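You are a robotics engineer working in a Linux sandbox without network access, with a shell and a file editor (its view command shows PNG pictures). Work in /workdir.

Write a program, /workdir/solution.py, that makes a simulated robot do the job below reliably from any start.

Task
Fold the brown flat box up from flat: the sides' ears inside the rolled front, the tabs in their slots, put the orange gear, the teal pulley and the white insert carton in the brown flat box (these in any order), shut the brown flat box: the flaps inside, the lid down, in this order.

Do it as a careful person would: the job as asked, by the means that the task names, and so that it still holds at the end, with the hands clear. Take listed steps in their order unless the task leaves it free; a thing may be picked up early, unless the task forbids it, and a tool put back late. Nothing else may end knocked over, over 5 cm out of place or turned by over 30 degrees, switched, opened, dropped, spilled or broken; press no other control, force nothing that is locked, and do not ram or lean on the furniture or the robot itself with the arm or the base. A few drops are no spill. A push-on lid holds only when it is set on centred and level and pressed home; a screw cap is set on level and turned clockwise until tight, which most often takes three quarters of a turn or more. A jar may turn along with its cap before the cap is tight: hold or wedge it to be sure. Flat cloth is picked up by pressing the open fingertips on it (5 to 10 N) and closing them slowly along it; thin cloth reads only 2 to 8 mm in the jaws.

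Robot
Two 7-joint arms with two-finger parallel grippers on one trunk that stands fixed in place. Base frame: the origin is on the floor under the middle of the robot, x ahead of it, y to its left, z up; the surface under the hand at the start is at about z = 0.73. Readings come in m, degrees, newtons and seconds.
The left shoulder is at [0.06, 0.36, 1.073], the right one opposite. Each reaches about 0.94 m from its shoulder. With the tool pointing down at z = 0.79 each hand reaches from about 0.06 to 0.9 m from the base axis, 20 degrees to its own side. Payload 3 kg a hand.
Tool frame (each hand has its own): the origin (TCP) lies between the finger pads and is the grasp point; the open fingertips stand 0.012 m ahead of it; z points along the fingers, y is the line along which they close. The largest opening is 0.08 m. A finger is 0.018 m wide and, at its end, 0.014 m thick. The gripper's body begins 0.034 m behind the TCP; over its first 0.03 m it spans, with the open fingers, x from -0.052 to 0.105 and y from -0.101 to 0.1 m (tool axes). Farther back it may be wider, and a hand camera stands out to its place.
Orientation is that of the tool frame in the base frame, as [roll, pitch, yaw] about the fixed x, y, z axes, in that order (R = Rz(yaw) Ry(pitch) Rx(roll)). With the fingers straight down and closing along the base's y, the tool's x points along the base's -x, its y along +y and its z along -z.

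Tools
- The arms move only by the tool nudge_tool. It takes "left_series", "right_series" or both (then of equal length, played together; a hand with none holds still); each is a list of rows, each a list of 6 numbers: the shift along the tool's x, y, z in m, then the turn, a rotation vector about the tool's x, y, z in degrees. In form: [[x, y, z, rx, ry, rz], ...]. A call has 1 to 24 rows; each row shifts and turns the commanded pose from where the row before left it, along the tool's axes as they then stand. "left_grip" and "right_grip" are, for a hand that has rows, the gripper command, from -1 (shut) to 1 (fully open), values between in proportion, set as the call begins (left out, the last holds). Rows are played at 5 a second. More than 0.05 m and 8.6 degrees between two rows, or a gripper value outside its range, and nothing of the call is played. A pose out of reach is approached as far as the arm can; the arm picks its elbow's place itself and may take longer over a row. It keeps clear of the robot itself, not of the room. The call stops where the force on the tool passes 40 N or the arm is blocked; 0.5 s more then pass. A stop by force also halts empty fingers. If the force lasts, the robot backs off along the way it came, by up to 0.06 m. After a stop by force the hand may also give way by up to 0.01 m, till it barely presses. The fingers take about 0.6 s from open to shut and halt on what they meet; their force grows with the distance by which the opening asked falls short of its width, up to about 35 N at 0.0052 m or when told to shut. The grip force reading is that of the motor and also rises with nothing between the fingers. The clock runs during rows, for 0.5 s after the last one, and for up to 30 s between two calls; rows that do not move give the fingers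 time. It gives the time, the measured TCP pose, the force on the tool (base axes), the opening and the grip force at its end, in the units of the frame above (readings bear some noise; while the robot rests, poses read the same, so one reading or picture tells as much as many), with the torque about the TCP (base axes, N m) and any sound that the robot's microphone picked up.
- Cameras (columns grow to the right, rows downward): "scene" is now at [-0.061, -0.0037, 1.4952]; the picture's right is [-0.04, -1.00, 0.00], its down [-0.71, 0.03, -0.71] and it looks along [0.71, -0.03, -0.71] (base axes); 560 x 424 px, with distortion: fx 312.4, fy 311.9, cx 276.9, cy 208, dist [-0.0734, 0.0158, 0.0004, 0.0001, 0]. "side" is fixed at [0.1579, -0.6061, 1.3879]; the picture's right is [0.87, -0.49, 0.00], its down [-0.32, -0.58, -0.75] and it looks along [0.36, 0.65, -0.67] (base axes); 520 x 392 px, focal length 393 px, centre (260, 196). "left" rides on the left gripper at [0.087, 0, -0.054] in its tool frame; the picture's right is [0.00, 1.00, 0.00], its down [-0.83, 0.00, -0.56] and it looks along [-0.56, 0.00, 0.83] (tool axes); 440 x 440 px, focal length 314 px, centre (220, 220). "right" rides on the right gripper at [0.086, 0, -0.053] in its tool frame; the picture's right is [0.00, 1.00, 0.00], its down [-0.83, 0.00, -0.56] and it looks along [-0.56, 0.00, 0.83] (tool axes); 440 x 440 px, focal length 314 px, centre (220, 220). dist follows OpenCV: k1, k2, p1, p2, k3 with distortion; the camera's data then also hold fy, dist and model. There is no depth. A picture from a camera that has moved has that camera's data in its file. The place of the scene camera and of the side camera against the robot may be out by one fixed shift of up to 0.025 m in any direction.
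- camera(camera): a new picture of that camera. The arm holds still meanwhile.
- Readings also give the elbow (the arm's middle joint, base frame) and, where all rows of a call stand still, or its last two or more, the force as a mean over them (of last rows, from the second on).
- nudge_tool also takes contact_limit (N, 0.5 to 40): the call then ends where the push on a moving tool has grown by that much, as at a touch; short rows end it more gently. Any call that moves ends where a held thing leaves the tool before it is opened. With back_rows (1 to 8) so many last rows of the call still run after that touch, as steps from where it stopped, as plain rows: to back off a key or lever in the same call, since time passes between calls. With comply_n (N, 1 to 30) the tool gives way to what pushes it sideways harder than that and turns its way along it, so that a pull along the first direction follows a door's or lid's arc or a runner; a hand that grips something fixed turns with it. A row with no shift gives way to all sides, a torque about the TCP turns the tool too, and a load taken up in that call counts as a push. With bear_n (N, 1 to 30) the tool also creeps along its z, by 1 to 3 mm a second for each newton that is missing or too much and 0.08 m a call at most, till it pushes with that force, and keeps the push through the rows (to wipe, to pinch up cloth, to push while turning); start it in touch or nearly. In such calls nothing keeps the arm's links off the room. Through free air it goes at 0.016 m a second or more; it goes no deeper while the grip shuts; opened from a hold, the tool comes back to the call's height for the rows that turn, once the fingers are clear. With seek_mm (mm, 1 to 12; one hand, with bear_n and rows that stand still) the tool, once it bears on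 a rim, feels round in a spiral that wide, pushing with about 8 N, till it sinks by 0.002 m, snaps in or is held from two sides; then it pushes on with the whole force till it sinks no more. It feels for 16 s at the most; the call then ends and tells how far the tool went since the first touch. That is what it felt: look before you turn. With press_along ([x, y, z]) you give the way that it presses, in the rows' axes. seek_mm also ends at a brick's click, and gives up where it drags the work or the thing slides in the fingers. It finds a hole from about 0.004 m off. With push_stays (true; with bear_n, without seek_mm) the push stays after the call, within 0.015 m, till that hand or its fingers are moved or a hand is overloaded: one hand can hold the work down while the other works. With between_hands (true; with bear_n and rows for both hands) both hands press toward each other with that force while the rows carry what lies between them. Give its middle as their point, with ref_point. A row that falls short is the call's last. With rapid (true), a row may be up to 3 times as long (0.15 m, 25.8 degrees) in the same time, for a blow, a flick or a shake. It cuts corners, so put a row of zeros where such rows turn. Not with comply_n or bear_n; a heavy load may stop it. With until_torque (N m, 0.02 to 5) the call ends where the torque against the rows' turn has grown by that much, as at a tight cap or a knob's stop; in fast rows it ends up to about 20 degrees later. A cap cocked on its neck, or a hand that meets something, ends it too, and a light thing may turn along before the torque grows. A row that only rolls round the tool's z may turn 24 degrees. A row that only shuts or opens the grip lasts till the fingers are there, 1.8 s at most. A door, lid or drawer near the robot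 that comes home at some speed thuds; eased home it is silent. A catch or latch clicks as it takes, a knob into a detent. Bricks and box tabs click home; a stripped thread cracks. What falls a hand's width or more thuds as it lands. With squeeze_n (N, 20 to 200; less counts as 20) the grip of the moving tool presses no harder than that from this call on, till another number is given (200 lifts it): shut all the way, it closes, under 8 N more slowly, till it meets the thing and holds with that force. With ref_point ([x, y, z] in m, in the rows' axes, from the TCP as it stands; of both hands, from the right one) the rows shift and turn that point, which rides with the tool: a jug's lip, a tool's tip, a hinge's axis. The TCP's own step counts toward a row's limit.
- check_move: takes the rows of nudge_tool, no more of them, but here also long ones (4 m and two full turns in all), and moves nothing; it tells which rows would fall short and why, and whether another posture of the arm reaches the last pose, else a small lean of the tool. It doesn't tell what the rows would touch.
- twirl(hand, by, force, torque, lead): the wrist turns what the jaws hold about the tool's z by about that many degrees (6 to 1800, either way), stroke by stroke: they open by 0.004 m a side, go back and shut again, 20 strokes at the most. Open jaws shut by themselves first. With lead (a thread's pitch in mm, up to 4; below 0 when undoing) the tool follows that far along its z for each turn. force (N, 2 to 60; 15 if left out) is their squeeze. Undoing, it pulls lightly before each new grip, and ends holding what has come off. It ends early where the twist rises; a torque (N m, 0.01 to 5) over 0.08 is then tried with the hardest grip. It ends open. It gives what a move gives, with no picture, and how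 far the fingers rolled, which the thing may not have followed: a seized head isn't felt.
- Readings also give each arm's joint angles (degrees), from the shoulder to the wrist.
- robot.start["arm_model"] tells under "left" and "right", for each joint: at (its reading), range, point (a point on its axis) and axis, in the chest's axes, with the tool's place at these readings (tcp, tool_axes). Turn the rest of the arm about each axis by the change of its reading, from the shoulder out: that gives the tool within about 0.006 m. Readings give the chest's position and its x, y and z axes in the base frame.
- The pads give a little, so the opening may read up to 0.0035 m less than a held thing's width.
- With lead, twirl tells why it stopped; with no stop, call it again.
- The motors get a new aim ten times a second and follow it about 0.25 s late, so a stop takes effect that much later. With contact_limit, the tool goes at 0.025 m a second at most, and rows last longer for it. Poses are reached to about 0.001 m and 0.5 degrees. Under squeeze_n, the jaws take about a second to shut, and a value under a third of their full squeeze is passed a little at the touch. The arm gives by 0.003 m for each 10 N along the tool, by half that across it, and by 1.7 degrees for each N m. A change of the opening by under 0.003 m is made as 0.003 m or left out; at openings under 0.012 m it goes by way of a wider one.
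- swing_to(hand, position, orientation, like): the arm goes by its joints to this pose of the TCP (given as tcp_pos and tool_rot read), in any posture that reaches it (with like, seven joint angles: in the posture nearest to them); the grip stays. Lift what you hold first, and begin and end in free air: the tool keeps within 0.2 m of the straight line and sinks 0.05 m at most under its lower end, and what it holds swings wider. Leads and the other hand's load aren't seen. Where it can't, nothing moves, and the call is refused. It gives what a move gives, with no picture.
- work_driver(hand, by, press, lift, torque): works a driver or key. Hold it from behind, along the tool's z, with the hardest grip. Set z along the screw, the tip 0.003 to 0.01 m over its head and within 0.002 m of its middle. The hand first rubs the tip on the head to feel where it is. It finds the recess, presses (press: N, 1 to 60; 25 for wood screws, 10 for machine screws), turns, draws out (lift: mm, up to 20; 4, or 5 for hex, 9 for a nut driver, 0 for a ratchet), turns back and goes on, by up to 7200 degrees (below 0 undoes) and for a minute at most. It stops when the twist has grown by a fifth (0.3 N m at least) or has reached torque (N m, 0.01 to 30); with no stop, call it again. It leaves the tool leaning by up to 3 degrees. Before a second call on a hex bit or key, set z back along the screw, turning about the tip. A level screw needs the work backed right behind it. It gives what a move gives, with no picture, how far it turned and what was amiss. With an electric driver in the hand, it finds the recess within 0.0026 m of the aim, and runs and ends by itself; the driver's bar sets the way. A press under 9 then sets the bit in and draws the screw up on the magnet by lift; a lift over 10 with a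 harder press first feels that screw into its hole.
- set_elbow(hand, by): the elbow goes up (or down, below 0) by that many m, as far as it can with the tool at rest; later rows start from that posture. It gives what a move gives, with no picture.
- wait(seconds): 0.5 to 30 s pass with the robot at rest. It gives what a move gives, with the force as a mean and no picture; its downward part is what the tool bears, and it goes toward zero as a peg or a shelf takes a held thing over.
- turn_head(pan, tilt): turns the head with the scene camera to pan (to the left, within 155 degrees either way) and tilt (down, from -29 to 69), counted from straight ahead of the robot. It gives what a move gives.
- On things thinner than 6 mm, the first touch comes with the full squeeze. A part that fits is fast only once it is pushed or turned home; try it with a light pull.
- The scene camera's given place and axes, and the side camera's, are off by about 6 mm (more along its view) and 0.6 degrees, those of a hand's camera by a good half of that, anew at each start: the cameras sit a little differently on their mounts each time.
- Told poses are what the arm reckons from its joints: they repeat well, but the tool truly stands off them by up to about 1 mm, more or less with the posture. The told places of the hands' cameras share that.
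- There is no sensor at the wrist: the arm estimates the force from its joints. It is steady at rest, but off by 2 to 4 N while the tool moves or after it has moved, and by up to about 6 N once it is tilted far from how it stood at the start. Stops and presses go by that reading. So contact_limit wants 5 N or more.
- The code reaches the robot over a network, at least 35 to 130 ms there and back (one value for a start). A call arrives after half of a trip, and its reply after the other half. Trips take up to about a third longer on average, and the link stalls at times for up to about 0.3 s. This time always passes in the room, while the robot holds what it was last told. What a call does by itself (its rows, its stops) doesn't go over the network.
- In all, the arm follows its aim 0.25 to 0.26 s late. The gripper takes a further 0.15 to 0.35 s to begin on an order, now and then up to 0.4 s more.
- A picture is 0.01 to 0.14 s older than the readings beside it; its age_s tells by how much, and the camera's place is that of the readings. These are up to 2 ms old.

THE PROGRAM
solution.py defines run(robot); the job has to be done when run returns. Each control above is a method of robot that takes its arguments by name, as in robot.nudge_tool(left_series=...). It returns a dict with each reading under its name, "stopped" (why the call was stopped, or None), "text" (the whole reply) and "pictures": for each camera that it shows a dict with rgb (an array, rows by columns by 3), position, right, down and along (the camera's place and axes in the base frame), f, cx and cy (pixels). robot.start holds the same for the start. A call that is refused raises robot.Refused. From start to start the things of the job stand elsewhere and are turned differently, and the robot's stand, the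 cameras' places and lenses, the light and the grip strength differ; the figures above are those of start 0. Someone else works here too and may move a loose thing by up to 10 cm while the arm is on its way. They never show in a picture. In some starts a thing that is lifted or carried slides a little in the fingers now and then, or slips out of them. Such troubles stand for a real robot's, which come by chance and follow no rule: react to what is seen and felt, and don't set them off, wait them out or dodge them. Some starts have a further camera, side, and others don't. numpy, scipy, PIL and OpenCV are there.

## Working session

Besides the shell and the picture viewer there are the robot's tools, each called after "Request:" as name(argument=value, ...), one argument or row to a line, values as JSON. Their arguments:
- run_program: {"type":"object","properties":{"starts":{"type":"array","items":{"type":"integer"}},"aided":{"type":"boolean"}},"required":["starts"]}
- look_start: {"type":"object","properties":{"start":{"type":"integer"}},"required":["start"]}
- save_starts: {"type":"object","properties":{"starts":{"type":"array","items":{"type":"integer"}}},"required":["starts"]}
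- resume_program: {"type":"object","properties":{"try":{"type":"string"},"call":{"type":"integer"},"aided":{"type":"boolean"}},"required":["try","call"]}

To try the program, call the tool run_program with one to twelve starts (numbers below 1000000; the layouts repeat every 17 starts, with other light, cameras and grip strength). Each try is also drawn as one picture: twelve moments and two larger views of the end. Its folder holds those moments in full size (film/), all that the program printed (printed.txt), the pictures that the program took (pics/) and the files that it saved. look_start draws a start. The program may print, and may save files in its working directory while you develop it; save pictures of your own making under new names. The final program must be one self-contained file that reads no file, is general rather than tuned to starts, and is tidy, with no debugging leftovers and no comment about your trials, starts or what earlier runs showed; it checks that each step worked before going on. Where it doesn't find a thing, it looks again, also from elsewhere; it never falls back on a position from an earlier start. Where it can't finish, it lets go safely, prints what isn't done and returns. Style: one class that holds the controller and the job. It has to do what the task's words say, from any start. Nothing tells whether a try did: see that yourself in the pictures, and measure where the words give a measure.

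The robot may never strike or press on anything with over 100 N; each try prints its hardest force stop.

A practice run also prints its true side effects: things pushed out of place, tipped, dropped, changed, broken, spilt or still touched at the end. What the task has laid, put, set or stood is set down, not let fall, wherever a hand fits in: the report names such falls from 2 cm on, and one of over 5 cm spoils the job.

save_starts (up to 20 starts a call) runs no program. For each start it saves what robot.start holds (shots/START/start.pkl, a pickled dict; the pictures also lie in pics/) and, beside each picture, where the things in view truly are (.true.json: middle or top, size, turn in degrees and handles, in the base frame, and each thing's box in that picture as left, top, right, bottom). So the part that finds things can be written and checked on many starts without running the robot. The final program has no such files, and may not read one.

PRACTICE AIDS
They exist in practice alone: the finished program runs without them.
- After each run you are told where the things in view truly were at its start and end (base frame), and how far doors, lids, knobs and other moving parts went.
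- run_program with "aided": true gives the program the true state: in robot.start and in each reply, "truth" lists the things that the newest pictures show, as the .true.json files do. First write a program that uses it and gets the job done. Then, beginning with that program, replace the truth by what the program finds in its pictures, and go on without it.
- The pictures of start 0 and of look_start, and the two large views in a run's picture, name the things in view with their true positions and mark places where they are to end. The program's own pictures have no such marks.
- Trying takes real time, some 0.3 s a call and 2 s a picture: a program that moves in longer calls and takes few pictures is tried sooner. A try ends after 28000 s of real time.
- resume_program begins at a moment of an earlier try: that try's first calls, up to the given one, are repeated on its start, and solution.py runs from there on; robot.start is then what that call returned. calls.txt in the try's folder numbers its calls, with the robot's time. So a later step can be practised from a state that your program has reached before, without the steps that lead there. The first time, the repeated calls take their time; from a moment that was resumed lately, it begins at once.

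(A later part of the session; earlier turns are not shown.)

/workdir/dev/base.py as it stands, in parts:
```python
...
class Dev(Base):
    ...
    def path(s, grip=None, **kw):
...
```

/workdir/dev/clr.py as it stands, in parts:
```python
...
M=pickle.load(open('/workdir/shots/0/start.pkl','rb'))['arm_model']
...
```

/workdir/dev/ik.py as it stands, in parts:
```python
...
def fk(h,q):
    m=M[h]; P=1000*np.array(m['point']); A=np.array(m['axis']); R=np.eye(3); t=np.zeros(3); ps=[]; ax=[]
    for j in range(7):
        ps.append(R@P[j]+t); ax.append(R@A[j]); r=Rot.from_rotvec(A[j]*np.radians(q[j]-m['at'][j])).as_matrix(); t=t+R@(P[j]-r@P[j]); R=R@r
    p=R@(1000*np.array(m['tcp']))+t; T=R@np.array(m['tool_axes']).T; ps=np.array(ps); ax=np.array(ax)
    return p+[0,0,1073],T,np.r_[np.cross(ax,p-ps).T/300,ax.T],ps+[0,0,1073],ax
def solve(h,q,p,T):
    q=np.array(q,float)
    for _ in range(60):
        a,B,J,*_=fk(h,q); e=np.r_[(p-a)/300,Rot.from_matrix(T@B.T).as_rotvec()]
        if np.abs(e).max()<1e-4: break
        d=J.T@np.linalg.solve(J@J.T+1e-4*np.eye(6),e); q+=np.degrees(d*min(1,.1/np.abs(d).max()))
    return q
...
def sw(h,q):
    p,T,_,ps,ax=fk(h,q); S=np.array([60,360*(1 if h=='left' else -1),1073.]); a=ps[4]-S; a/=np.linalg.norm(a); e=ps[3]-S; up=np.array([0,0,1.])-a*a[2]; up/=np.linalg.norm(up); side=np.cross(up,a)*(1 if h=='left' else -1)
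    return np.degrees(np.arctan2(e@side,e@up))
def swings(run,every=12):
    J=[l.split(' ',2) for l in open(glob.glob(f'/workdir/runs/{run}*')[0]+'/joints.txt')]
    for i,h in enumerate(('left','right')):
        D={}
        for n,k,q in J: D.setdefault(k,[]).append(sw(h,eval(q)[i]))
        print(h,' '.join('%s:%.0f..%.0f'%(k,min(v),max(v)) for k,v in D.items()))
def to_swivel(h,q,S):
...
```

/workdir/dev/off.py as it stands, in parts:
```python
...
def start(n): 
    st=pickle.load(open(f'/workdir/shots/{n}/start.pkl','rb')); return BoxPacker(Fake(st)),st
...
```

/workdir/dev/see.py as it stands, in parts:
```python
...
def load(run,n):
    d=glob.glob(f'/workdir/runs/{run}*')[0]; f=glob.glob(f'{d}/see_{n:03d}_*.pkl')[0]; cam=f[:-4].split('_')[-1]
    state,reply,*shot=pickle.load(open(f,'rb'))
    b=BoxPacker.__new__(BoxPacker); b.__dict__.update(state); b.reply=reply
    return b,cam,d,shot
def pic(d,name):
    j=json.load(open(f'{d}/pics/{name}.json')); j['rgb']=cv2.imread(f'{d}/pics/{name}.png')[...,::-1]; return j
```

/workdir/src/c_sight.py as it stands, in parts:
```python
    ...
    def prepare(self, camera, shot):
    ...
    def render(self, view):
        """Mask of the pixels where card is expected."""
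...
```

```bash
cd /workdir; cat src/c_sight.py src/d_things.py; cat dev/ik.py dev/x_elbow.py; cat dev/build.py dev/dbg.py
```

```text
    # ---------------------------------------------------------------- seeing

    def picture(self, camera):
        """A new picture with its camera's data, how card-like each pixel is, and which pixels the robot hides."""
        shot = self.robot.camera(camera=camera)['pictures'][camera]
        return self.prepare(camera, shot)

    def prepare(self, camera, shot):
        view = dict(shot, camera=camera, position=1000 * np.array(shot['position']),
                    axes=Rotation.from_matrix(np.array([shot['right'], shot['down'], shot['along']]).T).as_matrix())
        colour = np.log(cv2.GaussianBlur(np.asarray(shot['rgb'], np.float32), (0, 0), 0.7) + 8)
        clear = np.ones(colour.shape[:2], np.uint8)
        if camera != 'scene':
            clear[300:] = 0
        for hand in OTHER:
            for block in self.arm_blocks(hand) if hand != camera else ():
                self.fill(clear, self.project(view, block), 0)
        for y in range(-900, 500, 100):
            self.fill(clear, self.project(view, self.table_points((self.edge - 200, self.edge + 8), (y, y + 100))
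                                          .reshape(-1, 3)), 0)
        view['clear'] = clear
        tint = np.dstack([colour[..., 0] - colour[..., 2], colour[..., 0] - colour[..., 1]])
        top = self.project(view, self.table_points(range(400, 951, 6), range(-600, 251, 6)))
        bare = self.sample(tint, top)[self.sample(clear & ~self.render(view), top) > 0]
        if len(bare) > 100:
            self.grey[camera] = np.median(bare[bare[:, 0] < np.percentile(bare[:, 0], 25) + 0.1], 0)
        view['tint'] = tint - self.grey[camera]
        view['light'] = colour.mean(-1)
        view['card'] = np.clip((view['tint'][..., 0] - 0.06) / 0.2, 0, 1)
        view['evidence'] = (2 * view['card'] - 1) * clear
        return view

    def table_points(self, xs, ys, height=0):
        return np.stack(np.meshgrid(xs, ys, self.table + height, indexing='ij'), -1)[:, :, 0]

    def find_table_edge(self, view):
        """The near edge is where the wooden rim gives way to the grey top."""
        xs = np.arange(280, 600, 2)
        tint = self.sample(view['tint'][..., 0], self.project(view, self.table_points(xs, range(-450, 101, 5))))
        self.edge = xs[3 + np.median(tint[:-6] - tint[6:], 1).argmax()]

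    def arm_blocks(self, hand):
        """Corners of convex blocks that cover the fingers, the hand and the forearm."""
        def block(*ranges):
            return np.array(list(itertools.product(*ranges)), float)

        pose, spread = self.measured(hand), self.opening(hand) / 2 + 18
        fingers = np.r_[block((-12, 12), (-spread, spread), (15,)), block((-15, 15), (-spread - 12, spread + 12), (-34,))]
        local = [fingers, block((-34, 34), (-104, 104), (-32, -110)), block((-55, 110), (-35, 35), (-40, -110)),
                 block((-55, 55), (-55, 55), (-100, -270))]
        blocks = [pose[:3] + corners @ tool_axes(pose).T for corners in local]
        ends = np.array([pose[:3] - 207 * tool_axes(pose)[:, 2], 1000 * np.array(self.reply[hand + '_elbow'])])
        return blocks + [(ends[:, None] + block((-60, 60), (-60, 60), (-60, 60))).reshape(-1, 3)]

    def camera_pose(self, view):
        mount = self.mount[view['camera']]
        return view['position'] + view['axes'] @ mount[:3], view['axes'] @ turn(mount[3:])

    def project(self, view, points):
        position, axes = self.camera_pose(view)
        local = (points - position) @ axes
        depth = np.maximum(local[..., 2], 10)
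        x, y = local[..., 0] / depth, local[..., 1] / depth
        if 'dist' in view:
            k1, k2, p1, p2, k3 = view['dist']
            r = np.minimum(x * x + y * y, 2.0)
            gain = 1 + r * (k1 + r * (k2 + r * k3))
            x, y = x * gain + 2 * p1 * x * y + p2 * (r + 2 * x * x), y * gain + 2 * p2 * x * y + p1 * (r + 2 * y * y)
        return np.stack([view['cx'] + view['f'] * x, view['cy'] + view.get('fy', view['f']) * y], -1) - 0.5

    @staticmethod
    def fill(image, pixels, value):
        cv2.fillConvexPoly(image, cv2.convexHull(np.round(8 * pixels).astype(np.int32)), value, shift=3)

    @staticmethod
    def sample(image, pixels):
        pixels = pixels.astype(np.float32)
        return cv2.remap(image, pixels[..., 0], pixels[..., 1], cv2.INTER_LINEAR)

    def shapes(self):
        """The box as it is believed to stand: (panel, corners, is card) for each panel and each disc facing up."""
        frames = {None: (turn([0, 0, self.box[2]]), np.r_[self.box[:2], self.table])}
        ring = 12.05 * np.c_[cos(np.arange(0, 360, 22.5)), sin(np.arange(0, 360, 22.5))]
        shapes = []
        for name, (parent, crease, out, outline, disc) in PANELS.items():
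            axes, origin = frames[parent]
            pivot = np.r_[crease, CARD / 2]
            folded = axes @ turn([out[1] * self.angle[name], -out[0] * self.angle[name], 0])
            origin = origin + axes @ pivot - folded @ pivot
            frames[name] = folded, origin
            face = origin + np.asarray(outline) @ folded[:, :2].T
            shapes.append((name, np.concatenate([face, face + CARD * folded[:, 2]]), True))
            if disc:
                shapes.append((name, origin + (disc + ring) @ folded[:, :2].T + CARD * folded[:, 2], False))
        return shapes

    def render(self, view):
        """Mask of the pixels where card is expected."""
        mask = np.zeros_like(view['clear'])
        eye = self.camera_pose(view)[0]
        shapes = self.shapes()
        level = {name: corners[:, 2].mean() for name, corners, card in shapes if card}
        for name, corners, card in sorted(shapes, key=lambda shape: level[shape[0]]):
            normal = np.cross(corners[4] - corners[0], corners[7] - corners[4])
            if card or (normal[2] > 0.7 * np.linalg.norm(normal) and normal @ (eye - corners[0]) > 0):
                self.fill(mask, self.project(view, corners), int(card))
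        return mask

    def agreement(self, view):
        mask = self.render(view)
        return cv2.mean(view['evidence'], mask)[0] * cv2.countNonZero(mask)

    def best_box(self, view, candidates):
        def merit(box):
            self.box = box
            return self.agreement(view)

        self.box = max((np.array(box, float) for box in candidates), key=merit)

    def climb(self, view, size):
        """Shift and turn the model in ever smaller steps while it covers the card better."""
        steps = np.r_[np.zeros((1, 3)), np.diag([1, 1, 0.3]), -np.diag([1, 1, 0.3]), [[0, 1, 0.3], [0, -1, -0.3]],
                      [[1, 0, 0.3], [-1, 0, -0.3], [1, 0, -0.3], [-1, 0, 0.3]]]
        while size > 1.5:
            before = self.box
            self.best_box(view, before + size * steps)
            if np.array_equal(before, self.box):
                size /= 2

    def best_angle(self, view, panel):
        def merit(angle):
            self.angle[panel] = float(angle)
            return self.agreement(view) - 0.5 * abs(angle - expected)

        expected = self.angle[panel]
        self.angle[panel] = float(max(range(0, 125, 4), key=merit))
        self.loose.add(panel)

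    def find_edges(self, view, span):
        """Match points on the model's outline with the nearest card edge in the picture.

        Gives for each point its two corners, its place between them, the outward normal, the pixel of the
        edge, and whether an edge was found.
        """
        shapes = self.shapes()
        corners = np.concatenate([shape[1] for shape in shapes])
        pixels = self.project(view, corners)
        marks, first = [], 0
        for _, shape, card in shapes:
            hull = first + cv2.convexHull(pixels[first:first + len(shape)].astype(np.float32), None, not card, False)
            for a, b in zip(hull.ravel(), np.roll(hull.ravel(), -1)):
                count = min(int(np.linalg.norm(pixels[b] - pixels[a]) / 7 + 0.65), 80)
                marks += [(a, b, (k + 0.5) / count, card) for k in range(count)]
            first += len(shape)
        a, b, share, outline = (np.array(column) for column in zip(*marks))
        point = self.project(view, corners[a] + share[:, None] * (corners[b] - corners[a]))
        normal = (pixels[b] - pixels[a]) @ [[0, -1], [1, 0]]
        normal /= np.linalg.norm(normal, axis=1, keepdims=True)

        def across(image, offsets):
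            return self.sample(image, point[:, None] + normal[:, None] * np.array(offsets)[:, None])

        visible = ((across(self.render(view), (-2.5, 0, 2.0, 3.5))[:, [0, 2, 3]] == (1, 0, 0)).all(1)
                   & across(view['clear'], (-5, 5)).all(1))
        offsets = np.arange(-span - 2, span + 2.1, 0.5)
        dark = 2 * across(view['light'], offsets)
        coarse = np.where(outline[:, None], across(view['card'], offsets), dark)
        fine = np.where(outline[:, None], across(view['tint'][..., 0], offsets), np.exp(dark / 2))
        drop = np.minimum(coarse[:, :-8] - coarse[:, 8:], 1.2)
        best = (drop - 0.3 * np.abs(offsets[4:-4]) / span).argmax(1)
        slope = np.take_along_axis(np.maximum(-np.diff(fine), 0), best[:, None] + np.arange(8), 1) ** 2 + 1e-9
        shift = offsets[best] + slope @ np.arange(0.25, 4, 0.5) / slope.sum(1)
        found = drop[np.arange(len(best)), best] > 0.4
        return [column[visible] for column in (a, b, share, normal, point + shift[:, None] * normal, found)]

    def fit(self, views, cameras=()):
        """Refine the box's place, its folded angles and the mounts of the named cameras.

        Gives for each view the share of the expected outline that was seen where the model has it.
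        """
        loose = sorted(self.loose)
        start = np.concatenate([self.box, [self.angle[name] for name in loose]] + [np.zeros(6) for _ in cameras])
        spread = np.concatenate([[10, 10, 4], np.full(len(loose), 2.0)]
                                + [np.repeat([15, 0.6] if camera == 'scene' else [4, 0.4], 3) for camera in cameras])

        def errors(values, matches):
            self.box = values[:3].copy()
            self.angle.update(zip(loose, values[3:]))
            self.mount.update(zip(cameras, values[3 + len(loose):].reshape(-1, 6).copy()))
            corners = np.concatenate([shape[1] for shape in self.shapes()])
            return [np.where(found, ((self.project(view, corners[a] + share[:, None] * (corners[b] - corners[a]))
                                      - edge) * normal).sum(1), 9)
                    for view, (a, b, share, normal, edge, found) in zip(views, matches)]

        values = np.concatenate([start[:3 + len(loose)]] + [self.mount[camera] for camera in cameras])
        for span in (12, 8, 4, 3) if cameras else (7, 3):
            matches = [self.find_edges(view, span) for view in views]
            values = least_squares(lambda x: np.concatenate(errors(x, matches) + [(x - start) / spread]), values,
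                                   x_scale=spread, loss='cauchy', f_scale=span / 4, max_nfev=12, ftol=1e-4).x
            misses = errors(values, matches)
        return [(np.abs(miss) < 1.6).sum() / max(len(miss), 40) for miss in misses]

    def search(self, view):
        """Find the box anywhere in front of the robot."""
        self.best_box(view, itertools.product(range(450, 801, 50), range(-350, 151, 50), range(-60, 61, 20)))
        self.climb(view, 32)
        return self.fit([view])[0]

    def spot(self, view, name, middle=(650, -130), span=(290, 540), labelled=True):
        """Best match for one of the three things in a picture: its x, y, yaw and how well it stands out."""
        red_blue, red_green = view['tint'][..., 0], view['tint'][..., 1]
        green_blue = red_blue - red_green
        blue = np.clip(np.minimum(0.5 * red_green - green_blue - 0.03, -red_green), 0, 0.15)
        if name == GEAR:
            feature = np.clip(np.minimum(red_green - 0.25 * green_blue - 0.1, 3 * green_blue), 0, 0.4)
        elif name == PULLEY:
            feature = np.clip(-red_green - np.abs(green_blue) - 0.03, 0, 0.7)
        else:
            feature = 0.5 * view['light'] - np.clip(np.abs(red_blue) - 0.05, 0, 0.25) + 5 * blue
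        yaw, turns = 0.0, range(0, 180, 12)
        for grid in (3.0, 1.0):
            xs, ys = (np.arange(c - s, c + s, grid) for c, s in zip(middle, span))
            pixels = self.project(view, self.table_points(xs, ys, {GEAR: 11, PULLEY: 15, CARTON: 20}[name]))
            seen = self.sample(view['clear'], pixels).astype(np.float32)
            maps = [self.sample(image, pixels) * seen for image in (feature, blue)]
            across = np.moveaxis(np.mgrid[-39:39.1:grid, -39:39.1:grid], 0, -1)
            best = (-1.0,)
            for yaw in turns if name == CARTON else (0,):
                outside = ((np.abs(across @ flat_turn(yaw)) - (25, 18)).max(-1) if name == CARTON
                           else np.linalg.norm(across, axis=-1) - RADIUS[name])
                inner = np.clip(0.5 - outside / grid, 0, 1)
                ring = np.clip(0.5 - (outside - 7) / grid, 0, 1) - inner
                share, total, rim_share, rim_total = (
                    cv2.filter2D(image, -1, kernel / kernel.sum(), borderType=cv2.BORDER_CONSTANT)
                    for kernel in (inner, ring) for image in (seen, maps[0]))
                contrast = total / (share + 1e-6) - rim_total / (rim_share + 1e-6)
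                if name == CARTON and labelled:
                    contrast = np.minimum(contrast, 14 * cv2.filter2D(maps[1], -1, inner / inner.sum()) + 0.2 * contrast)
                contrast[(share < 0.9) | (rim_share < 0.6)] = -1
                i, j = np.unravel_index(contrast.argmax(), contrast.shape)
                best = max(best, (float(contrast[i, j]), xs[i], ys[j], yaw))
            middle, span, turns = best[1:3], (50, 50), best[3] + np.arange(-10, 11, 2)
        return np.array(best[1:]), best[0]

import sys; sys.path.insert(0,'/workdir/dev')
from clr import *
def fk(h,q):
    m=M[h]; P=1000*np.array(m['point']); A=np.array(m['axis']); R=np.eye(3); t=np.zeros(3); ps=[]; ax=[]
    for j in range(7):
        ps.append(R@P[j]+t); ax.append(R@A[j]); r=Rot.from_rotvec(A[j]*np.radians(q[j]-m['at'][j])).as_matrix(); t=t+R@(P[j]-r@P[j]); R=R@r
    p=R@(1000*np.array(m['tcp']))+t; T=R@np.array(m['tool_axes']).T; ps=np.array(ps); ax=np.array(ax)
    return p+[0,0,1073],T,np.r_[np.cross(ax,p-ps).T/300,ax.T],ps+[0,0,1073],ax
def solve(h,q,p,T):
    q=np.array(q,float)
    for _ in range(60):
        a,B,J,*_=fk(h,q); e=np.r_[(p-a)/300,Rot.from_matrix(T@B.T).as_rotvec()]
        if np.abs(e).max()<1e-4: break
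        d=J.T@np.linalg.solve(J@J.T+1e-4*np.eye(6),e); q+=np.degrees(d*min(1,.1/np.abs(d).max()))
    return q
def inrange(h,q): r=np.array(M[h]['range']); return ((q>r[:,0])&(q<r[:,1])).all()
def swivel(h,q,n=6,step=12):
    p,T,*_=fk(h,q); out=[np.array(q,float)]
    for s in (-1,1):
        x=np.array(q,float); last=None
        for _ in range(n):
            v=np.linalg.svd(fk(h,x)[2])[2][-1]
            if last is None: v*=s*np.sign((fk(h,x+v)[3][3]-fk(h,x)[3][3])[1])*(1 if h=='left' else -1)
            elif v@last<0: v=-v
            last=v; x=solve(h,x+step*v,p,T)
            if not inrange(h,x): break
            out=[x]+out if s<0 else out+[x]
    return out
def Q(run,n): return eval([l for l in open(glob.glob(f'/workdir/runs/{run}*')[0]+'/joints.txt') if l.startswith(f'{n} ')][0].split(' ',2)[2])
def sw(h,q):
    p,T,_,ps,ax=fk(h,q); S=np.array([60,360*(1 if h=='left' else -1),1073.]); a=ps[4]-S; a/=np.linalg.norm(a); e=ps[3]-S; up=np.array([0,0,1.])-a*a[2]; up/=np.linalg.norm(up); side=np.cross(up,a)*(1 if h=='left' else -1)
    return np.degrees(np.arctan2(e@side,e@up))
def swings(run,every=12):
    J=[l.split(' ',2) for l in open(glob.glob(f'/workdir/runs/{run}*')[0]+'/joints.txt')]
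    for i,h in enumerate(('left','right')):
        D={}
        for n,k,q in J: D.setdefault(k,[]).append(sw(h,eval(q)[i]))
        print(h,' '.join('%s:%.0f..%.0f'%(k,min(v),max(v)) for k,v in D.items()))
def to_swivel(h,q,S):
    p,T,*_=fk(h,q); x=np.array(q,float)
    for _ in range(30):
        e=S-sw(h,x)
        if abs(e)<1.5: break
        v=np.linalg.svd(fk(h,x)[2])[2][-1]; g=sw(h,x+v)-sw(h,x)
        x=solve(h,x+v*np.clip(e/g,-12,12),p,T)
    return x
def run(robot):
    b = Dbg(robot)
    def show(t, h=LEFT): log(t, b.reply['time'], 1000 * np.array(b.reply[h + '_elbow']), b.reply[h + '_joint angles'], b.measured(h), b.reply['text'][:0])
    b.park(RIGHT)
    b.reach(LEFT, np.array([600, -50, 900, -90, 0, 20.])); show('at')
    for by in (-0.03, -0.03, 0.2, -0.03, 0.2):
        try: b.call('set_elbow', hand=LEFT, by=by); show(by)
        except robot.Refused as e: log('refused', e)
    log(b.reply['text'][:300])
    b.reach(LEFT, np.array([600, 50, 900, 100, 0, 0.])); b.reach(LEFT, np.array([600, 50, 900, 0, 0, 0.])); show('at')
    for by in (-0.03, 0.2, -0.03):
        try: b.call('set_elbow', hand=LEFT, by=by); show(by)
        except robot.Refused as e: log('refused', e)
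    for like in ([0, 50, 60, 100, -60, 60, 0], [-20, 60, 90, 100, -90, 80, 0], [60, 50, -50, 100, 40, 60, 0]):
        try: b.call('swing_to', hand=LEFT, position=b.reply['left_tcp_pos'], orientation=b.reply['left_tool_rot'], like=like); show(like)
        except robot.Refused as e: log('refused', e)
    log(b.reply['text'][:300])
    b.aim[LEFT] = b.measured(LEFT); b.park(LEFT); show('park'); b.reach(LEFT, np.array([600, 50, 900, 0, 0, 0.])); show('back')
import sys,glob,pickle
# build.py [final] [stop=N] [resume=RUN:STEP] [v] [extra=file]
A=dict(a.split('=') if '=' in a else (a,1) for a in sys.argv[1:])
s=''.join(open(f).read() for f in sorted(glob.glob('/workdir/src/*.py')))
if 'final' not in A:
    R=None
    if 'resume' in A:
        r,k=A['resume'].split(':'); d=glob.glob(f'/workdir/runs/{r}*')[0]; raw=open(f'{d}/state_{int(k):02d}.pkl','rb').read(); n=pickle.loads(raw)['n']
        R=(int(k),n,raw.hex()); print('resume',d.split('/')[-1],'call',n)
    s+=f"\nRESUME={R!r}\nSTOP={A.get('stop',99)}\nONCE={'once' in A}\nVERBOSE={'v' in A}\nWATCH=[{A.get('watch','')}]\n"+open('/workdir/dev/dbg.py').read()
    if 'extra' in A: s+=open(A['extra']).read()
open('/workdir/solution.py','w').write(s); compile(s,'s','exec')


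# ---- debug wrapper (not part of the final program)
import pickle, traceback
np.set_printoptions(precision=1, suppress=True, linewidth=250)
LOG = open('log.txt', 'w', buffering=1)
JOINTS = open('joints.txt', 'w', buffering=1)
def log(*a): print(*a, file=LOG)
print_ = print
NAMES = {'back wall':'back','lid':'lid','right back ear':'near back ear','left back ear':'far back ear','right front ear':'near front ear','left front ear':'far front ear','right side':'near side','left side':'far side',
         'right lid wing':'near wing','left lid wing':'far wing','lid flap':'flap','front wall':'front','wall top':'rim','inner wall':'inner wall'}
def short(n): return ''.join(w[0] for w in n.split()) if ' ' in n else n[:2].upper()
class Dbg(BoxPacker):
    def __init__(s, robot):
        s.n = RESUME[1] if RESUME else 0; s.T = {}; s.peak = 0
        super().__init__(robot)
    def call(s, control, **kw):
        s.n += 1; super().call(control, **kw)
        print(s.n, s.k, [s.reply['left_joint angles'], s.reply['right_joint angles']], file=JOINTS)
        if s.reply.get('heard'): log('   heard', s.n, s.reply['heard'])
        if s.reply['stopped'] and 'as was asked' not in s.reply['stopped']: log('   STOP', s.n, s.reply['stopped'][:110], s.tip(LEFT), s.force(LEFT), s.tip(RIGHT), s.force(RIGHT))
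        if s.k in WATCH and control != 'turn_head' and min(s.aim[LEFT][2], s.aim[RIGHT][2]) < 900: s.trace()
        for k in s.reply:
            if 'out of reach' in k: log('   SHORT', s.n, k[:5], s.reply[k])
    def picture(s, camera):
        s.n += 1; out = s.robot.camera(camera=camera)
        s.T = {t['name'].replace('brown flat box ', ''): t for t in out.get('truth', [])}
        pickle.dump((s.state(), s.reply_small()), open('see_%03d_%s.pkl' % (s.n, camera), 'wb'))
        return s.prepare(camera, out['pictures'][camera])
    def reply_small(s): return {k: v for k, v in s.reply.items() if k not in ('pictures', 'truth', 'text', 'arm_model')}
    def state(s): return {k: v for k, v in s.__dict__.items() if k not in ('robot', 'reply', 'T')}
    def truth(s, all=False):
        t = s.T.get('brown flat box'); out = ''
        if t: out = 'err %s ' % (s.box - [t['centre'][0] * 1000, t['centre'][1] * 1000, t['yaw'] % 360 - 180])
        A = {NAMES[n]: t['now'] for n, t in s.T.items() if n in NAMES}
        return out + ' '.join('%s %.0f/%.0f' % (short(n), s.angle[n], a) for n, a in A.items() if abs(a - s.angle[n]) > (0.9 if all else 3.5) or n in s.new)
    new = (); k = 0
    def spot(s, view, name, *a, **k):
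        p, c = super().spot(view, name, *a, **k); t = s.T.get(name)
        if c > 0.08 or t: log('   spot', s.n, name[:4], p, '%.2f' % c, t and p[:2] - 1000 * np.array(t['centre'][:2]), t and (t['yaw'], t['tilt'], t['foot_top_z'][0]))
        return p, c
    def best_grasp(s, *a):
        g = super().best_grasp(*a); log('   grasp', s.n, a[0], a[2], np.array(g)); return g
    def fit(s, views, cameras=()):
        q = super().fit(views, cameras); s.q = q; return q
    def look(s, hand, *a, **k):
        s.new = k.get('unsure', ())
        try: super().look(hand, *a, **k)
        finally: log('   look', s.n, hand[0], '%.2f' % s.q[0], s.box, s.truth())
    def st(s, *t):
        s.picture('scene'); s.new = (); log('   st', s.n, *t, s.tip(LEFT), s.force(LEFT), s.tip(RIGHT), s.force(RIGHT), s.truth())
    last = {}
    def trace(s):
        s.n += 1; T = {t['name'].replace('brown flat box ', ''): t for t in s.robot.camera(camera='scene').get('truth', [])}
        A = {NAMES[n]: t['now'] for n, t in T.items() if n in NAMES}; t = T.get('brown flat box')
        ch = ' '.join('%s=%.0f' % (short(n), a) for n, a in A.items() if abs(a - s.last.get(n, 0)) > 1.5)
        s.last = {**s.last, **{n: a for n, a in A.items() if abs(a - s.last.get(n, 0)) > 1.5}}
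        b = t and '%s t%s' % (np.round(np.r_[flat_turn(s.box[2]).T @ (1000 * np.array(t['centre'][:2]) - s.box[:2]), t['yaw'] % 360 - 180 - s.box[2]]).astype(int), t['tilt'])
        H = [h for h in OTHER if s.aim[h][2] < 950 and (not s.held or s.held[0] != h)]
        log('    .', s.n - 1, *['%s %s %s g%.1f/%.0f' % (h[0], s.tip(h).round().astype(int), s.force(h).round().astype(int), s.opening(h), s.reply[h + '_grip_force']) for h in H if s.tip(h)[2] < 100 and (abs(s.tip(h)[1]) < 150 or s.k != 12)], b, ch)
    def best_place(s):
        t = super().best_place(); log('   plan', s.box, '->', t, 'edge', s.edge); return t
    def calibrate(s):
        ok = super().calibrate(); log('   cal', np.array(s.q) * 100, 'table %.1f' % s.table, s.truth()); return ok
    def press(s, hand, *a, **k):
        super().press(hand, *a, **k)
        if VERBOSE: log('   press', s.n, s.tip(hand), s.force(hand) - s.rest_force)
    def work(s):
        skip = 0
        if RESUME:
            aim = s.aim; s.__dict__.update(pickle.loads(bytes.fromhex(RESUME[2]))); skip = RESUME[0]
        for k, (goal, step) in enumerate(s.steps()):
            if k < skip: continue
            if k >= STOP: break
            s.k = k
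            pickle.dump(s.state(), open('state_%02d.pkl' % k, 'wb'))
            log(k, goal, 'call', s.n, 't %.0f' % s.reply['time'])
            def wrapped():
                try: ok = step()
                except RuntimeError as e: log('   TROUBLE', s.n, str(e)[:80]); raise
                if not ok: log('   FAILED', s.n)
                return ok
            if ONCE:
                try: ok = wrapped()
                except RuntimeError: ok = False
            else: ok = s.attempt(wrapped)
            if not ok: log('GIVE UP'); break
        if k == 23 and ok:
            s.picture('scene'); log('   shut', s.T['lid']['now'] if 'lid' in s.T else None); s.call('wait', seconds=20)
        s.picture('scene'); s.new = PANELS; log('END', s.n, 't %.0f' % s.reply['time'], s.truth())
def run(robot):
    try: Dbg(robot).work()
    except Exception: log(traceback.format_exc()[-900:])
```

```bash
cd /workdir; ls runs | tail -9; python3 - <<'E'
import sys; sys.path.insert(0,'dev')
from ik import *
np.set_printoptions(precision=0,suppress=True,linewidth=200)
print(M['left']['range'])
for d in sorted(glob.glob('runs/060*')):
    r=d.split('/')[-1]; print(r)
    J=[l.split(' ',2) for l in open(d+'/joints.txt')]
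    for i,h in enumerate(('left','right')):
        q=np.array([eval(x[2])[i] for x in J]); print('  ',h,q.min(0),q.max(0))
swings(sorted(glob.glob('runs/060*'))[-1].split('/')[-1])
E
cat dev/clr.py
```

```text
058_start3
059_start3
060_start0
060_start10
060_start12
060_start14
060_start15
060_start8
061_start0
[[-164.0, 164.0], [-99.0, 99.0], [-164.0, 164.0], [6.0, 174.0], [-164.0, 164.0], [-33.0, 179.0], [-209.0, 119.0]]
060_start0
   left [ -14.  -25.  -46.   86.  -17.    4. -107.] [ 85.  58.  46. 157.  51.  60. 119.]
   right [  -7.  -28.  -60.   92.  -27.   12. -127.] [ 89.  52.   8. 156. 102.  59. 100.]
060_start10
   left [ -23.  -28.  -28.   47.  -29.   21. -104.] [ 65.  72.  42. 157.  30.  75. 115.]
   right [ -56.  -22.  -46.   79.  -34.    7. -126.] [ 60.  69.  53. 152.  50.  59.  86.]
060_start12
   left [-140.  -26.  -22.   50.  -38.    5. -100.] [ 62.  74. 132. 157.  27.  73. 119.]
   right [  -7.  -21.  -52.   69.  -14.   12. -150.] [ 73.  54.  16. 152.  75.  71.  79.]
060_start14
   left [-140.  -28.  -30.   53.  -41.   -2.  -96.] [ 74.  74. 133. 157.  34.  73. 119.]
   right [ -10.  -20.  -52.   77.  -37.    6. -161.] [ 64.  48.  26. 156.  79.  70.  85.]
060_start15
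   left [ -60.  -40.  -27.   52.  -28.   20. -125.] [ 57.  73.  60. 157.  38.  65. 111.]
   right [ -32.  -21.  -44.   66.  -30.    9. -130.] [ 66.  66.  42. 152.  66.  88.  96.]
060_start8
   left [-10. -25.  -3.  82. -15.  40. -98.] [ 50.  42.  21. 158.   2.  58. 119.]
   right [  -2.  -57. -143.  118.  -71.   19. -128.] [164.  38.   5. 152.  43.  53. 119.]
left 0:-2..10
right 0:-32..44
# offline arm-arm clearance from logged joint angles
import sys,pickle,glob,numpy as np
from scipy.spatial.transform import Rotation as Rot
from scipy.spatial import cKDTree
M=pickle.load(open('/workdir/shots/0/start.pkl','rb'))['arm_model']
def cyl(a,b,r,r2=None,d=9):
    a,b=np.array(a,float),np.array(b,float); r2=r2 or r; L=np.linalg.norm(b-a); z=(b-a)/L; x=np.cross(z,[.3,.5,.8]); x/=np.linalg.norm(x); y=np.cross(z,x); P=[]
    for t in np.linspace(0,1,int(L/d)+2):
        R=r+(r2-r)*t
        for q in ([R] if 0<t<1 else np.arange(R-5,0,-d)):
            for p in np.linspace(0,2*np.pi,int(2*np.pi*q/d)+2)[1:]: P.append(a+t*(b-a)+q*(np.cos(p)*x+np.sin(p)*y))
    return np.array(P)
def box(*R,d=8):
    G=np.stack(np.meshgrid(*[np.linspace(a,b,int(abs(b-a)/d)+2) for a,b in R],indexing='ij'),-1); m=np.ones(G.shape[:3],bool); m[1:-1,1:-1,1:-1]=0; return G[m]
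def links(h):
    m=M[h]; P=1000*np.array(m['point']); A=np.array(m['axis']); w=P[4]; z5=A[4]*np.sign(A[4]@(w-P[3])); y5=A[5]*(1 if h=='right' else -1)
    T=np.array(m['tool_axes']).T; tcp=1000*np.array(m['tcp']); z=T[:,2]; c=tcp-207*z
    l5=np.r_[cyl(w+45*y5,w+124*y5,50),cyl(w+88*y5-30*z5,w+50*y5-170*z5,38,42),cyl(w-170*z5+15*y5,w-300*z5,55)]
    l6=np.r_[cyl(w-44*y5,w+45*y5,48),cyl(c-80*z,c+50*z,44)]
    l7=cyl(c+50*z,c+107*z,44)
    hand=np.r_[box((-20,20),(-101,101),(-34,-60)),box((-31,31),(-100,100),(-60,-100)),box((-52,-20),(-25,25),(-44,-90)),box((30,105),(-22,22),(-57,-85)),box((-9,9),(-54,54),(12,-34))]
    return {'l5':(5,l5),'l6':(6,l6),'l7':(7,l7),'hand':(7,tcp+hand@T.T)}
LK={h:links(h) for h in M}
def cloud(h,q):
    m=M[h]; P=1000*np.array(m['point']); A=np.array(m['axis']); out={}
    for n,(k,X) in LK[h].items():
        for j in range(k-1,-1,-1): X=P[j]+Rot.from_rotvec(A[j]*np.radians(q[j]-m['at'][j])).apply(X-P[j])
        out[n]=X
    return out
def gap(ql,qr):
    L,R=cloud('left',ql),cloud('right',qr); best=(200,)
    for b,Y in R.items():
        t=cKDTree(Y)
        for a,X in L.items(): best=min(best,(round(float(t.query(X,distance_upper_bound=200)[0].clip(0,300).min())),a,b))
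    return best
if __name__=='__main__':
    lim=int(sys.argv[2]) if len(sys.argv)>2 else 30
    for d in sorted(glob.glob('/workdir/runs/%s*'%sys.argv[1])):
        try: J=[l.split(' ',2) for l in open(d+'/joints.txt')]
        except FileNotFoundError:
            J=[(f[-12:],'',repr([r['left_joint angles'],r['right_joint angles']])) for f in sorted(glob.glob(d+'/see*.pkl')) for r in [pickle.load(open(f,'rb'))[1]]]
        best={}
        for n,k,q in J:
            g=gap(*eval(q))
            if g[0]<lim: best[k or n]=min(best.get(k or n,(999,)),(*g,n))
        print(d[14:],' '.join('%s:%d %s-%s@%s'%(k,*v) for k,v in best.items()))
```

View /workdir/start0/pics/000_scene.png

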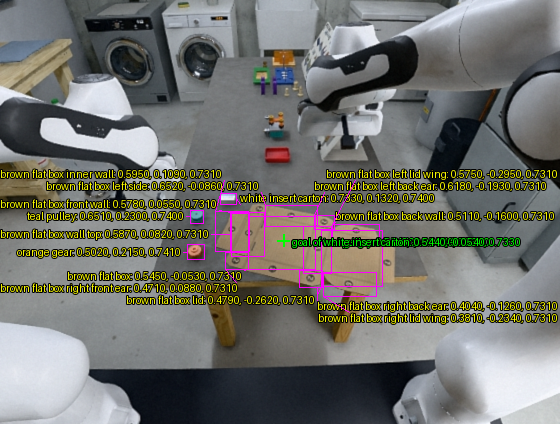

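```bash
cd /workdir; python3 - <<'E'
import sys; sys.path.insert(0,'dev')
from ik import *
np.set_printoptions(precision=0,suppress=True,linewidth=200)
for r,i,h,lim in (('060_start12',0,'left',-70),('060_start8',1,'right',0)):
    J=[l.split(' ',2) for l in open('runs/'+r+'/joints.txt')]
    last=None; n=0
    for k,x in enumerate(J):
        q=np.array(eval(x[2])[i])
        if last is not None and np.abs(q-last).max()>3 and (abs(q[0])>55 or abs(last[0])>55 or q[1]*last[1]<0) and n<34:
            n+=1; print(r[4:],x[0],x[1],fk(h,q)[0],q,'%.0f'%sw(h,q))
        last=q
E
sed -n 1,12p start0/pics/000_scene.json | head -c 600; python3 -c "
import pickle; s=pickle.load(open('/workdir/shots/0/start.pkl','rb')); print(s['arm_model'])" | head -c 1800
```

```text
start12 17 0 [ 626. -175.  895.] [ 38.  56.   9.  59.  -8.  66. 116.] 7
start12 58 2 [432. 400. 994.] [-133.   40.  126.  154.  -38.   58.  -31.] 34
start12 65 4 [ 624. -122.  820.] [ -2.  62.  47.  92. -28.  27. -46.] 41
start12 152 10 [532. -26. 772.] [ 62.  41. -22. 111.  27.  33. 111.] -15
start12 155 10 [ 561. -101.  773.] [ 37.  47.   6.  94.  -8.  39. -11.] 5
start12 204 13 [ 517.  167. 1071.] [ 24.  -9.  -1. 128.   0.  60.  23.] 0
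start12 220 15 [603.  90. 872.] [ 31.  26.  -5. 115.   3.  40.  24.] -2
start12 431 23 [430. 400. 990.] [-140.   35.  132.  155.  -32.   54.  -72.] 27
start8 5 0 [ 538. -119.  823.] [ 27.  23.  -0. 130.   1.  27. -56.] -0
start8 9 0 [543. -50. 891.] [ 58.  21. -26. 122.  14.  40.  94.] -9
start8 11 0 [ 476. -237. 1003.] [ 50. -17. -33. 145. -12.  50.  15.] 10
start8 13 0 [ 509. -384.  862.] [  50.   11.  -50.  146.   18.   28. -116.] -8
start8 15 0 [ 430. -519.  991.] [ 28. -29. -52. 150. -29.  52. -91.] 24
start8 25 0 [ 545. -117.  824.] [ 57.  27. -29. 127.  26.  31. -75.] -13
start8 26 0 [ 546. -119.  767.] [ 54.  35. -24. 125.  32.  26. -79.] -14
start8 28 0 [ 545. -120.  822.] [ 57.  27. -29. 128.  25.  30. -74.] -13
start8 29 0 [550. -51. 892.] [ 89.  37. -60. 118.  43.  50.  74.] -32
start8 31 0 [ 474. -237. 1002.] [ 142.   24. -127.  145.   25.   53.  -12.] -21
start8 33 0 [ 513. -385.  864.] [ 130.  -10. -135.  146.  -15.   28.  -92.] 7
start8 35 0 [ 430. -519.  990.] [ 120.   23. -143.  151.   18.   49. -127.] -15
start8 45 0 [ 549. -120.  824.] [ 150.  -40. -126.  124.  -52.   42.  -22.] 32
start8 46 0 [ 544. -118.  767.] [ 150.  -52. -127.  122.  -66.   43.  -15.] 40
start8 47 0 [ 546. -119.  745.] [ 150.  -57. -127.  120.  -71.   45.  -13.] 44
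start8 48 0 [ 546. -118.  821.] [ 143.  -50. -117.  123.  -64.   50.  -16.] 44
start8 49 0 [551. -54. 890.] [ 164.  -30. -130.  119.  -32.   45.  119.] 23
{"position": [-0.061, -0.0037, 1.4952], "right": [-0.0355, -0.9994, 0.0], "down": [-0.7068, 0.0251, -0.707], "along": [0.7066, -0.0251, -0.7072], "f": 312.4, "cx": 276.9, "cy": 208.0, "fy": 311.9, "dist": [-0.0734, 0.0158, 0.0004, 0.0001, 0], "model": "radial", "age_s": 0.021}{'left': {'at': [6.96, -20.04, 3.65, 150.09, 1.65, 49.9, 9.38], 'range': [[-164.0, 164.0], [-99.0, 99.0], [-164.0, 164.0], [6.0, 174.0], [-164.0, 164.0], [-33.0, 179.0], [-209.0, 119.0]], 'point': [[0.06, 0.36, 0.0], [0.06, 0.36, 0.0], [-0.0475, 0.3731, 0.2969], [0.0286, 0.3585, 0.3251], [0.3706, 0.2999, 0.1409], [0.3706, 0.2999, 0.1409], [0.4575, 0.2856, 0.034]], 'axis': [[0.0, 0.0, -1.0], [0.1212, 0.9926, 0.0], [0.3402, -0.0415, -0.9394], [0.1804, 0.9834, 0.0218], [-0.755, 0.1242, 0.6438], [0.1622, 0.9868, -0.0002], [-0.0004, 0.0002, 1.0]], 'slides': [False, False, False, False, False, False, False], 'tcp': [0.4575, 0.2856, -0.066], 'tool_axes': [[-1.0, -0.0008, -0.0004], [-0.0008, 1.0, -0.0002], [0.0004, -0.0002, -1.0]]}, 'right': {'at': [12.59, 4.03, 5.2, 116.78, -0.43, 59.17, 17.96], 'range': [[-164.0, 164.0], [-99.0, 99.0], [-164.0, 164.0], [6.0, 174.0], [-164.0, 164.0], [-33.0, 179.0], [-209.0, 119.0]], 'point': [[0.06, -0.36, 0.0], [0.06, -0.36, 0.0], [0.0817, -0.3552, 0.3152], [0.16, -0.33, 0.3094], [0.5141, -0.2157, 0.1838], [0.5141, -0.2157, 0.1838], [0.5979, -0.1885, 0.0768]], 'axis': [[0.0, 0.0, 1.0], [-0.218, 0.976, 0.0], [0.0685, 0.0153, 0.9975], [-0.3052, 0.9523, 0.0064], [0.8171, 0.2653, -0.5118], [-0.3089, 0.9511, -0.0001], [0.0008, 0.0002, -1.0]], 'slides': [False, False, False, False, False, False, False], 'tcp': [0.598, -0.1885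, -0.0232], 'tool_axes': [[-1.0, -0.0006, -0.0008], [-0.0006, 1.0, 0.0002], [0.0008, 0.0002, -1.0]]}}
```

```bash
cd /workdir; python3 - <<'E'
import sys; sys.path.insert(0,'dev')
from ik import *
np.set_printoptions(precision=0,suppress=True,linewidth=200)
T0=np.diag([-1.,1,-1])
for h,s in (('left',1),('right',-1)):
    for p in ((620,400*s,1000),(430,400*s,990),(470,400*s,990),(480,500*s,990),(450,520*s,990),(416,230*s,1070)):
        for yaw in (-90,0,90):
            T=Rot.from_euler('z',yaw,degrees=True).as_matrix()@T0
            q=solve(h,[0,20,0,110,0,55,0],np.array([650,360*s,1000.]),T0); q=to_swivel(h,q,35)
            for t in np.linspace(0,1,15):
                q=solve(h,q,np.array([650,360*s,1000.])*(1-t)+t*np.array(p),Rot.from_euler('z',yaw*t,degrees=True).as_matrix()@T0)
            a=sw(h,q); q2=to_swivel(h,q,35)
            print(h,p,yaw,q,'%.0f'%a,q2)
E
cat dev/see.py; ls runs/060_start8/pics | head -30
```

```text
left (620, 400, 1000) -90 [-80.  51.  89. 117. -54.  73. -59.] 53 [-79.  34.  82. 119. -39.  62. -68.]
left (620, 400, 1000) 0 [-78.  33.  82. 119. -38.  62.  22.] 34 [-78.  33.  82. 119. -38.  62.  22.]
left (620, 400, 1000) 90 [-68.  17.  67. 120. -19.  54.  99.] 16 [-79.  34.  82. 119. -38.  62. 112.]
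left (430, 400, 990) -90 [-117.   60.  113.  152.  -56.   74.  -53.] 59 [-132.   40.  125.  154.  -39.   58.  -67.]
left (430, 400, 990) 0 [-126.   46.  120.  153.  -45.   63.   28.] 43 [-131.   41.  124.  154.  -39.   59.   24.]
left (430, 400, 990) 90 [-138.   36.  130.  155.  -33.   55.  109.] 29 [-132.   40.  125.  154.  -39.   58.  113.]
left (470, 400, 990) -90 [-109.   56.  109.  145.  -56.   72.  -54.] 57 [-121.   37.  116.  147.  -40.   58.  -66.]
left (470, 400, 990) 0 [-118.   40.  114.  147.  -43.   60.   27.] 39 [-121.   37.  116.  147.  -40.   58.   24.]
left (470, 400, 990) 90 [-130.   29.  125.  149.  -30.   53.  107.] 25 [-121.   37.  116.  147.  -40.   58.  114.]
left (480, 500, 990) -90 [-116.   57.  104.  140.  -58.   74.  -67.] 58 [-125.   35.  109.  142.  -40.   58.  -79.]
left (480, 500, 990) 0 [-123.   39.  107.  142.  -44.   61.   14.] 40 [-125.   35.  109.  142.  -40.   58.   11.]
left (480, 500, 990) 90 [-134.   25.  116.  143.  -29.   52.   93.] 24 [-125.   35.  109.  142.  -40.   58.  101.]
left (450, 520, 990) -90 [-123.   59.  107.  143.  -59.   75.  -69.] 61 [-135.   36.  114.  146.  -40.   58.  -82.]
left (450, 520, 990) 0 [-130.   43.  110.  145.  -46.   63.   12.] 43 [-135.   37.  114.  146.  -40.   58.    8.]
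left (450, 520, 990) 90 [-141.   30.  119.  147.  -32.   54.   92.] 27 [-136.   35.  115.  146.  -38.   57.   97.]
left (416, 230, 1070) -90 [-94.  56. 125. 145. -44.  80. -33.] 54 [-110.   43.  135.  147.  -31.   69.  -44.]
left (416, 230, 1070) 0 [-107.   44.  133.  146.  -33.   71.   48.] 38 [-110.   43.  135.  147.  -31.   69.   46.]
left (416, 230, 1070) 90 [-120.   37.  144.  147.  -23.   66.  129.] 25 [-110.   43.  135.  147.  -31.   69.  136.]
right (620, -400, 1000) -90 [-68.  17.  67. 120. -19.  54.  99.] 16 [-78.  34.  82. 119. -38.  62. 112.]
right (620, -400, 1000) 0 [-78.  33.  82. 119. -38.  62.  22.] 34 [-78.  33.  82. 119. -38.  62.  22.]
right (620, -400, 1000) 90 [-80.  51.  89. 117. -54.  73. -59.] 53 [-79.  34.  82. 119. -39.  62. -68.]
right (430, -400, 990) -90 [-138.   36.  130.  155.  -33.   55.  109.] 29 [-132.   40.  125.  154.  -39.   58.  113.]
right (430, -400, 990) 0 [-126.   46.  120.  153.  -45.   63.   28.] 43 [-131.   41.  124.  154.  -39.   59.   24.]
right (430, -400, 990) 90 [-117.   60.  113.  152.  -56.   74.  -53.] 59 [-132.   40.  125.  154.  -39.   58.  -67.]
right (470, -400, 990) -90 [-130.   29.  125.  148.  -30.   53.  107.] 25 [-121.   37.  116.  147.  -40.   58.  114.]
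right (470, -400, 990) 0 [-118.   40.  114.  147.  -43.   60.   27.] 39 [-121.   37.  116.  147.  -40.   58.   24.]
right (470, -400, 990) 90 [-109.   56.  109.  145.  -56.   72.  -54.] 57 [-121.   37.  116.  147.  -40.   58.  -66.]
right (480, -500, 990) -90 [-134.   25.  116.  143.  -29.   52.   93.] 24 [-125.   35.  109.  142.  -40.   58.  101.]
right (480, -500, 990) 0 [-123.   39.  107.  141.  -44.   61.   14.] 40 [-125.   35.  109.  142.  -40.   58.   11.]
right (480, -500, 990) 90 [-116.   57.  104.  140.  -58.   74.  -67.] 58 [-125.   35.  109.  142.  -40.   58.  -79.]
right (450, -520, 990) -90 [-141.   30.  119.  147.  -32.   54.   92.] 27 [-136.   35.  115.  146.  -38.   57.   97.]
right (450, -520, 990) 0 [-130.   43.  110.  145.  -46.   63.   12.] 43 [-135.   37.  114.  146.  -40.   58.    8.]
right (450, -520, 990) 90 [-123.   59.  107.  143.  -59.   75.  -69.] 61 [-135.   36.  114.  146.  -40.   58.  -82.]
right (416, -230, 1070) -90 [-120.   37.  144.  147.  -23.   66.  129.] 25 [-110.   43.  135.  147.  -31.   69.  136.]
right (416, -230, 1070) 0 [-107.   44.  133.  146.  -33.   71.   48.] 38 [-110.   43.  135.  147.  -31.   69.   46.]
right (416, -230, 1070) 90 [-94.  56. 125. 145. -44.  80. -33.] 54 [-110.   43.  135.  147.  -31.   69.  -44.]
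exec(open('/workdir/dev/off.py').read())
import os,re
def load(run,n):
    d=glob.glob(f'/workdir/runs/{run}*')[0]; f=glob.glob(f'{d}/see_{n:03d}_*.pkl')[0]; cam=f[:-4].split('_')[-1]
    state,reply,*shot=pickle.load(open(f,'rb'))
    b=BoxPacker.__new__(BoxPacker); b.__dict__.update(state); b.reply=reply
    return b,cam,d,shot
def pic(d,name):
    j=json.load(open(f'{d}/pics/{name}.json')); j['rgb']=cv2.imread(f'{d}/pics/{name}.png')[...,::-1]; return j
000_left.json
000_left.png
000_right.json
000_right.png
000_scene.json
000_scene.png
000_side.json
000_side.png
003_scene.json
003_scene.png
004_scene.json
004_scene.png
012_right.json
012_right.png
015_right.json
015_right.png
017_right.json
017_right.png
021_left.json
021_left.png
024_left.json
024_left.png
026_left.json
026_left.png
030_scene.json
030_scene.png
038_right.json
038_right.png
041_right.json
041_right.png
```

```bash
cd /workdir; grep -E "cal|TROUB" runs/060_start8/log.txt; python3 - <<'E'
exec(open('dev/see.py').read())
import glob
fs=sorted(glob.glob('runs/060_start8/see_*left*'))[:3]; print(fs)
out=[]
for f,p in zip(fs,('021_left','024_left','026_left')):
    b,cam,d,_=load('060_start8',int(f.split('see_')[1][:3])); sh=pic(d,p); v=b.prepare(cam,sh)
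    im=sh['rgb'].copy(); im[v['clear']==0]//=3; m=b.render(v); im[cv2.morphologyEx(m,cv2.MORPH_GRADIENT,np.ones((2,2)))>0]=(0,255,0); out.append(im); print(b.grey, b.edge)
cv2.imwrite('/tmp/a.png',np.hstack(out)[...,::-1])
E
```

```text
0 the cameras calibrated call 0 t 0
   cal [ 97.9  96.5  98.   97.7   0.  100.   93.7] table 730.0 err [-1.  -0.5  0.4] 
   cal [ 97.9  97.1  99.2 100.    0.  100.   99. ] table 730.0 err [-0.6 -0.4  0.2] 
   TROUBLE 49 right hand out of reach, approached as far as the arm can
['runs/060_start8/see_017_left.pkl', 'runs/060_start8/see_019_left.pkl', 'runs/060_start8/see_021_left.pkl']
{'left': array([0., 0.], dtype=float32), 'right': array([-0., -0.], dtype=float32), 'scene': array([0.1, 0. ], dtype=float32)} 384
{'left': array([-0., -0.], dtype=float32), 'right': array([-0., -0.], dtype=float32), 'scene': array([0.1, 0. ], dtype=float32)} 384
{'left': array([-0., -0.], dtype=float32), 'right': array([-0., -0.], dtype=float32), 'scene': array([0.1, 0. ], dtype=float32)} 384
```

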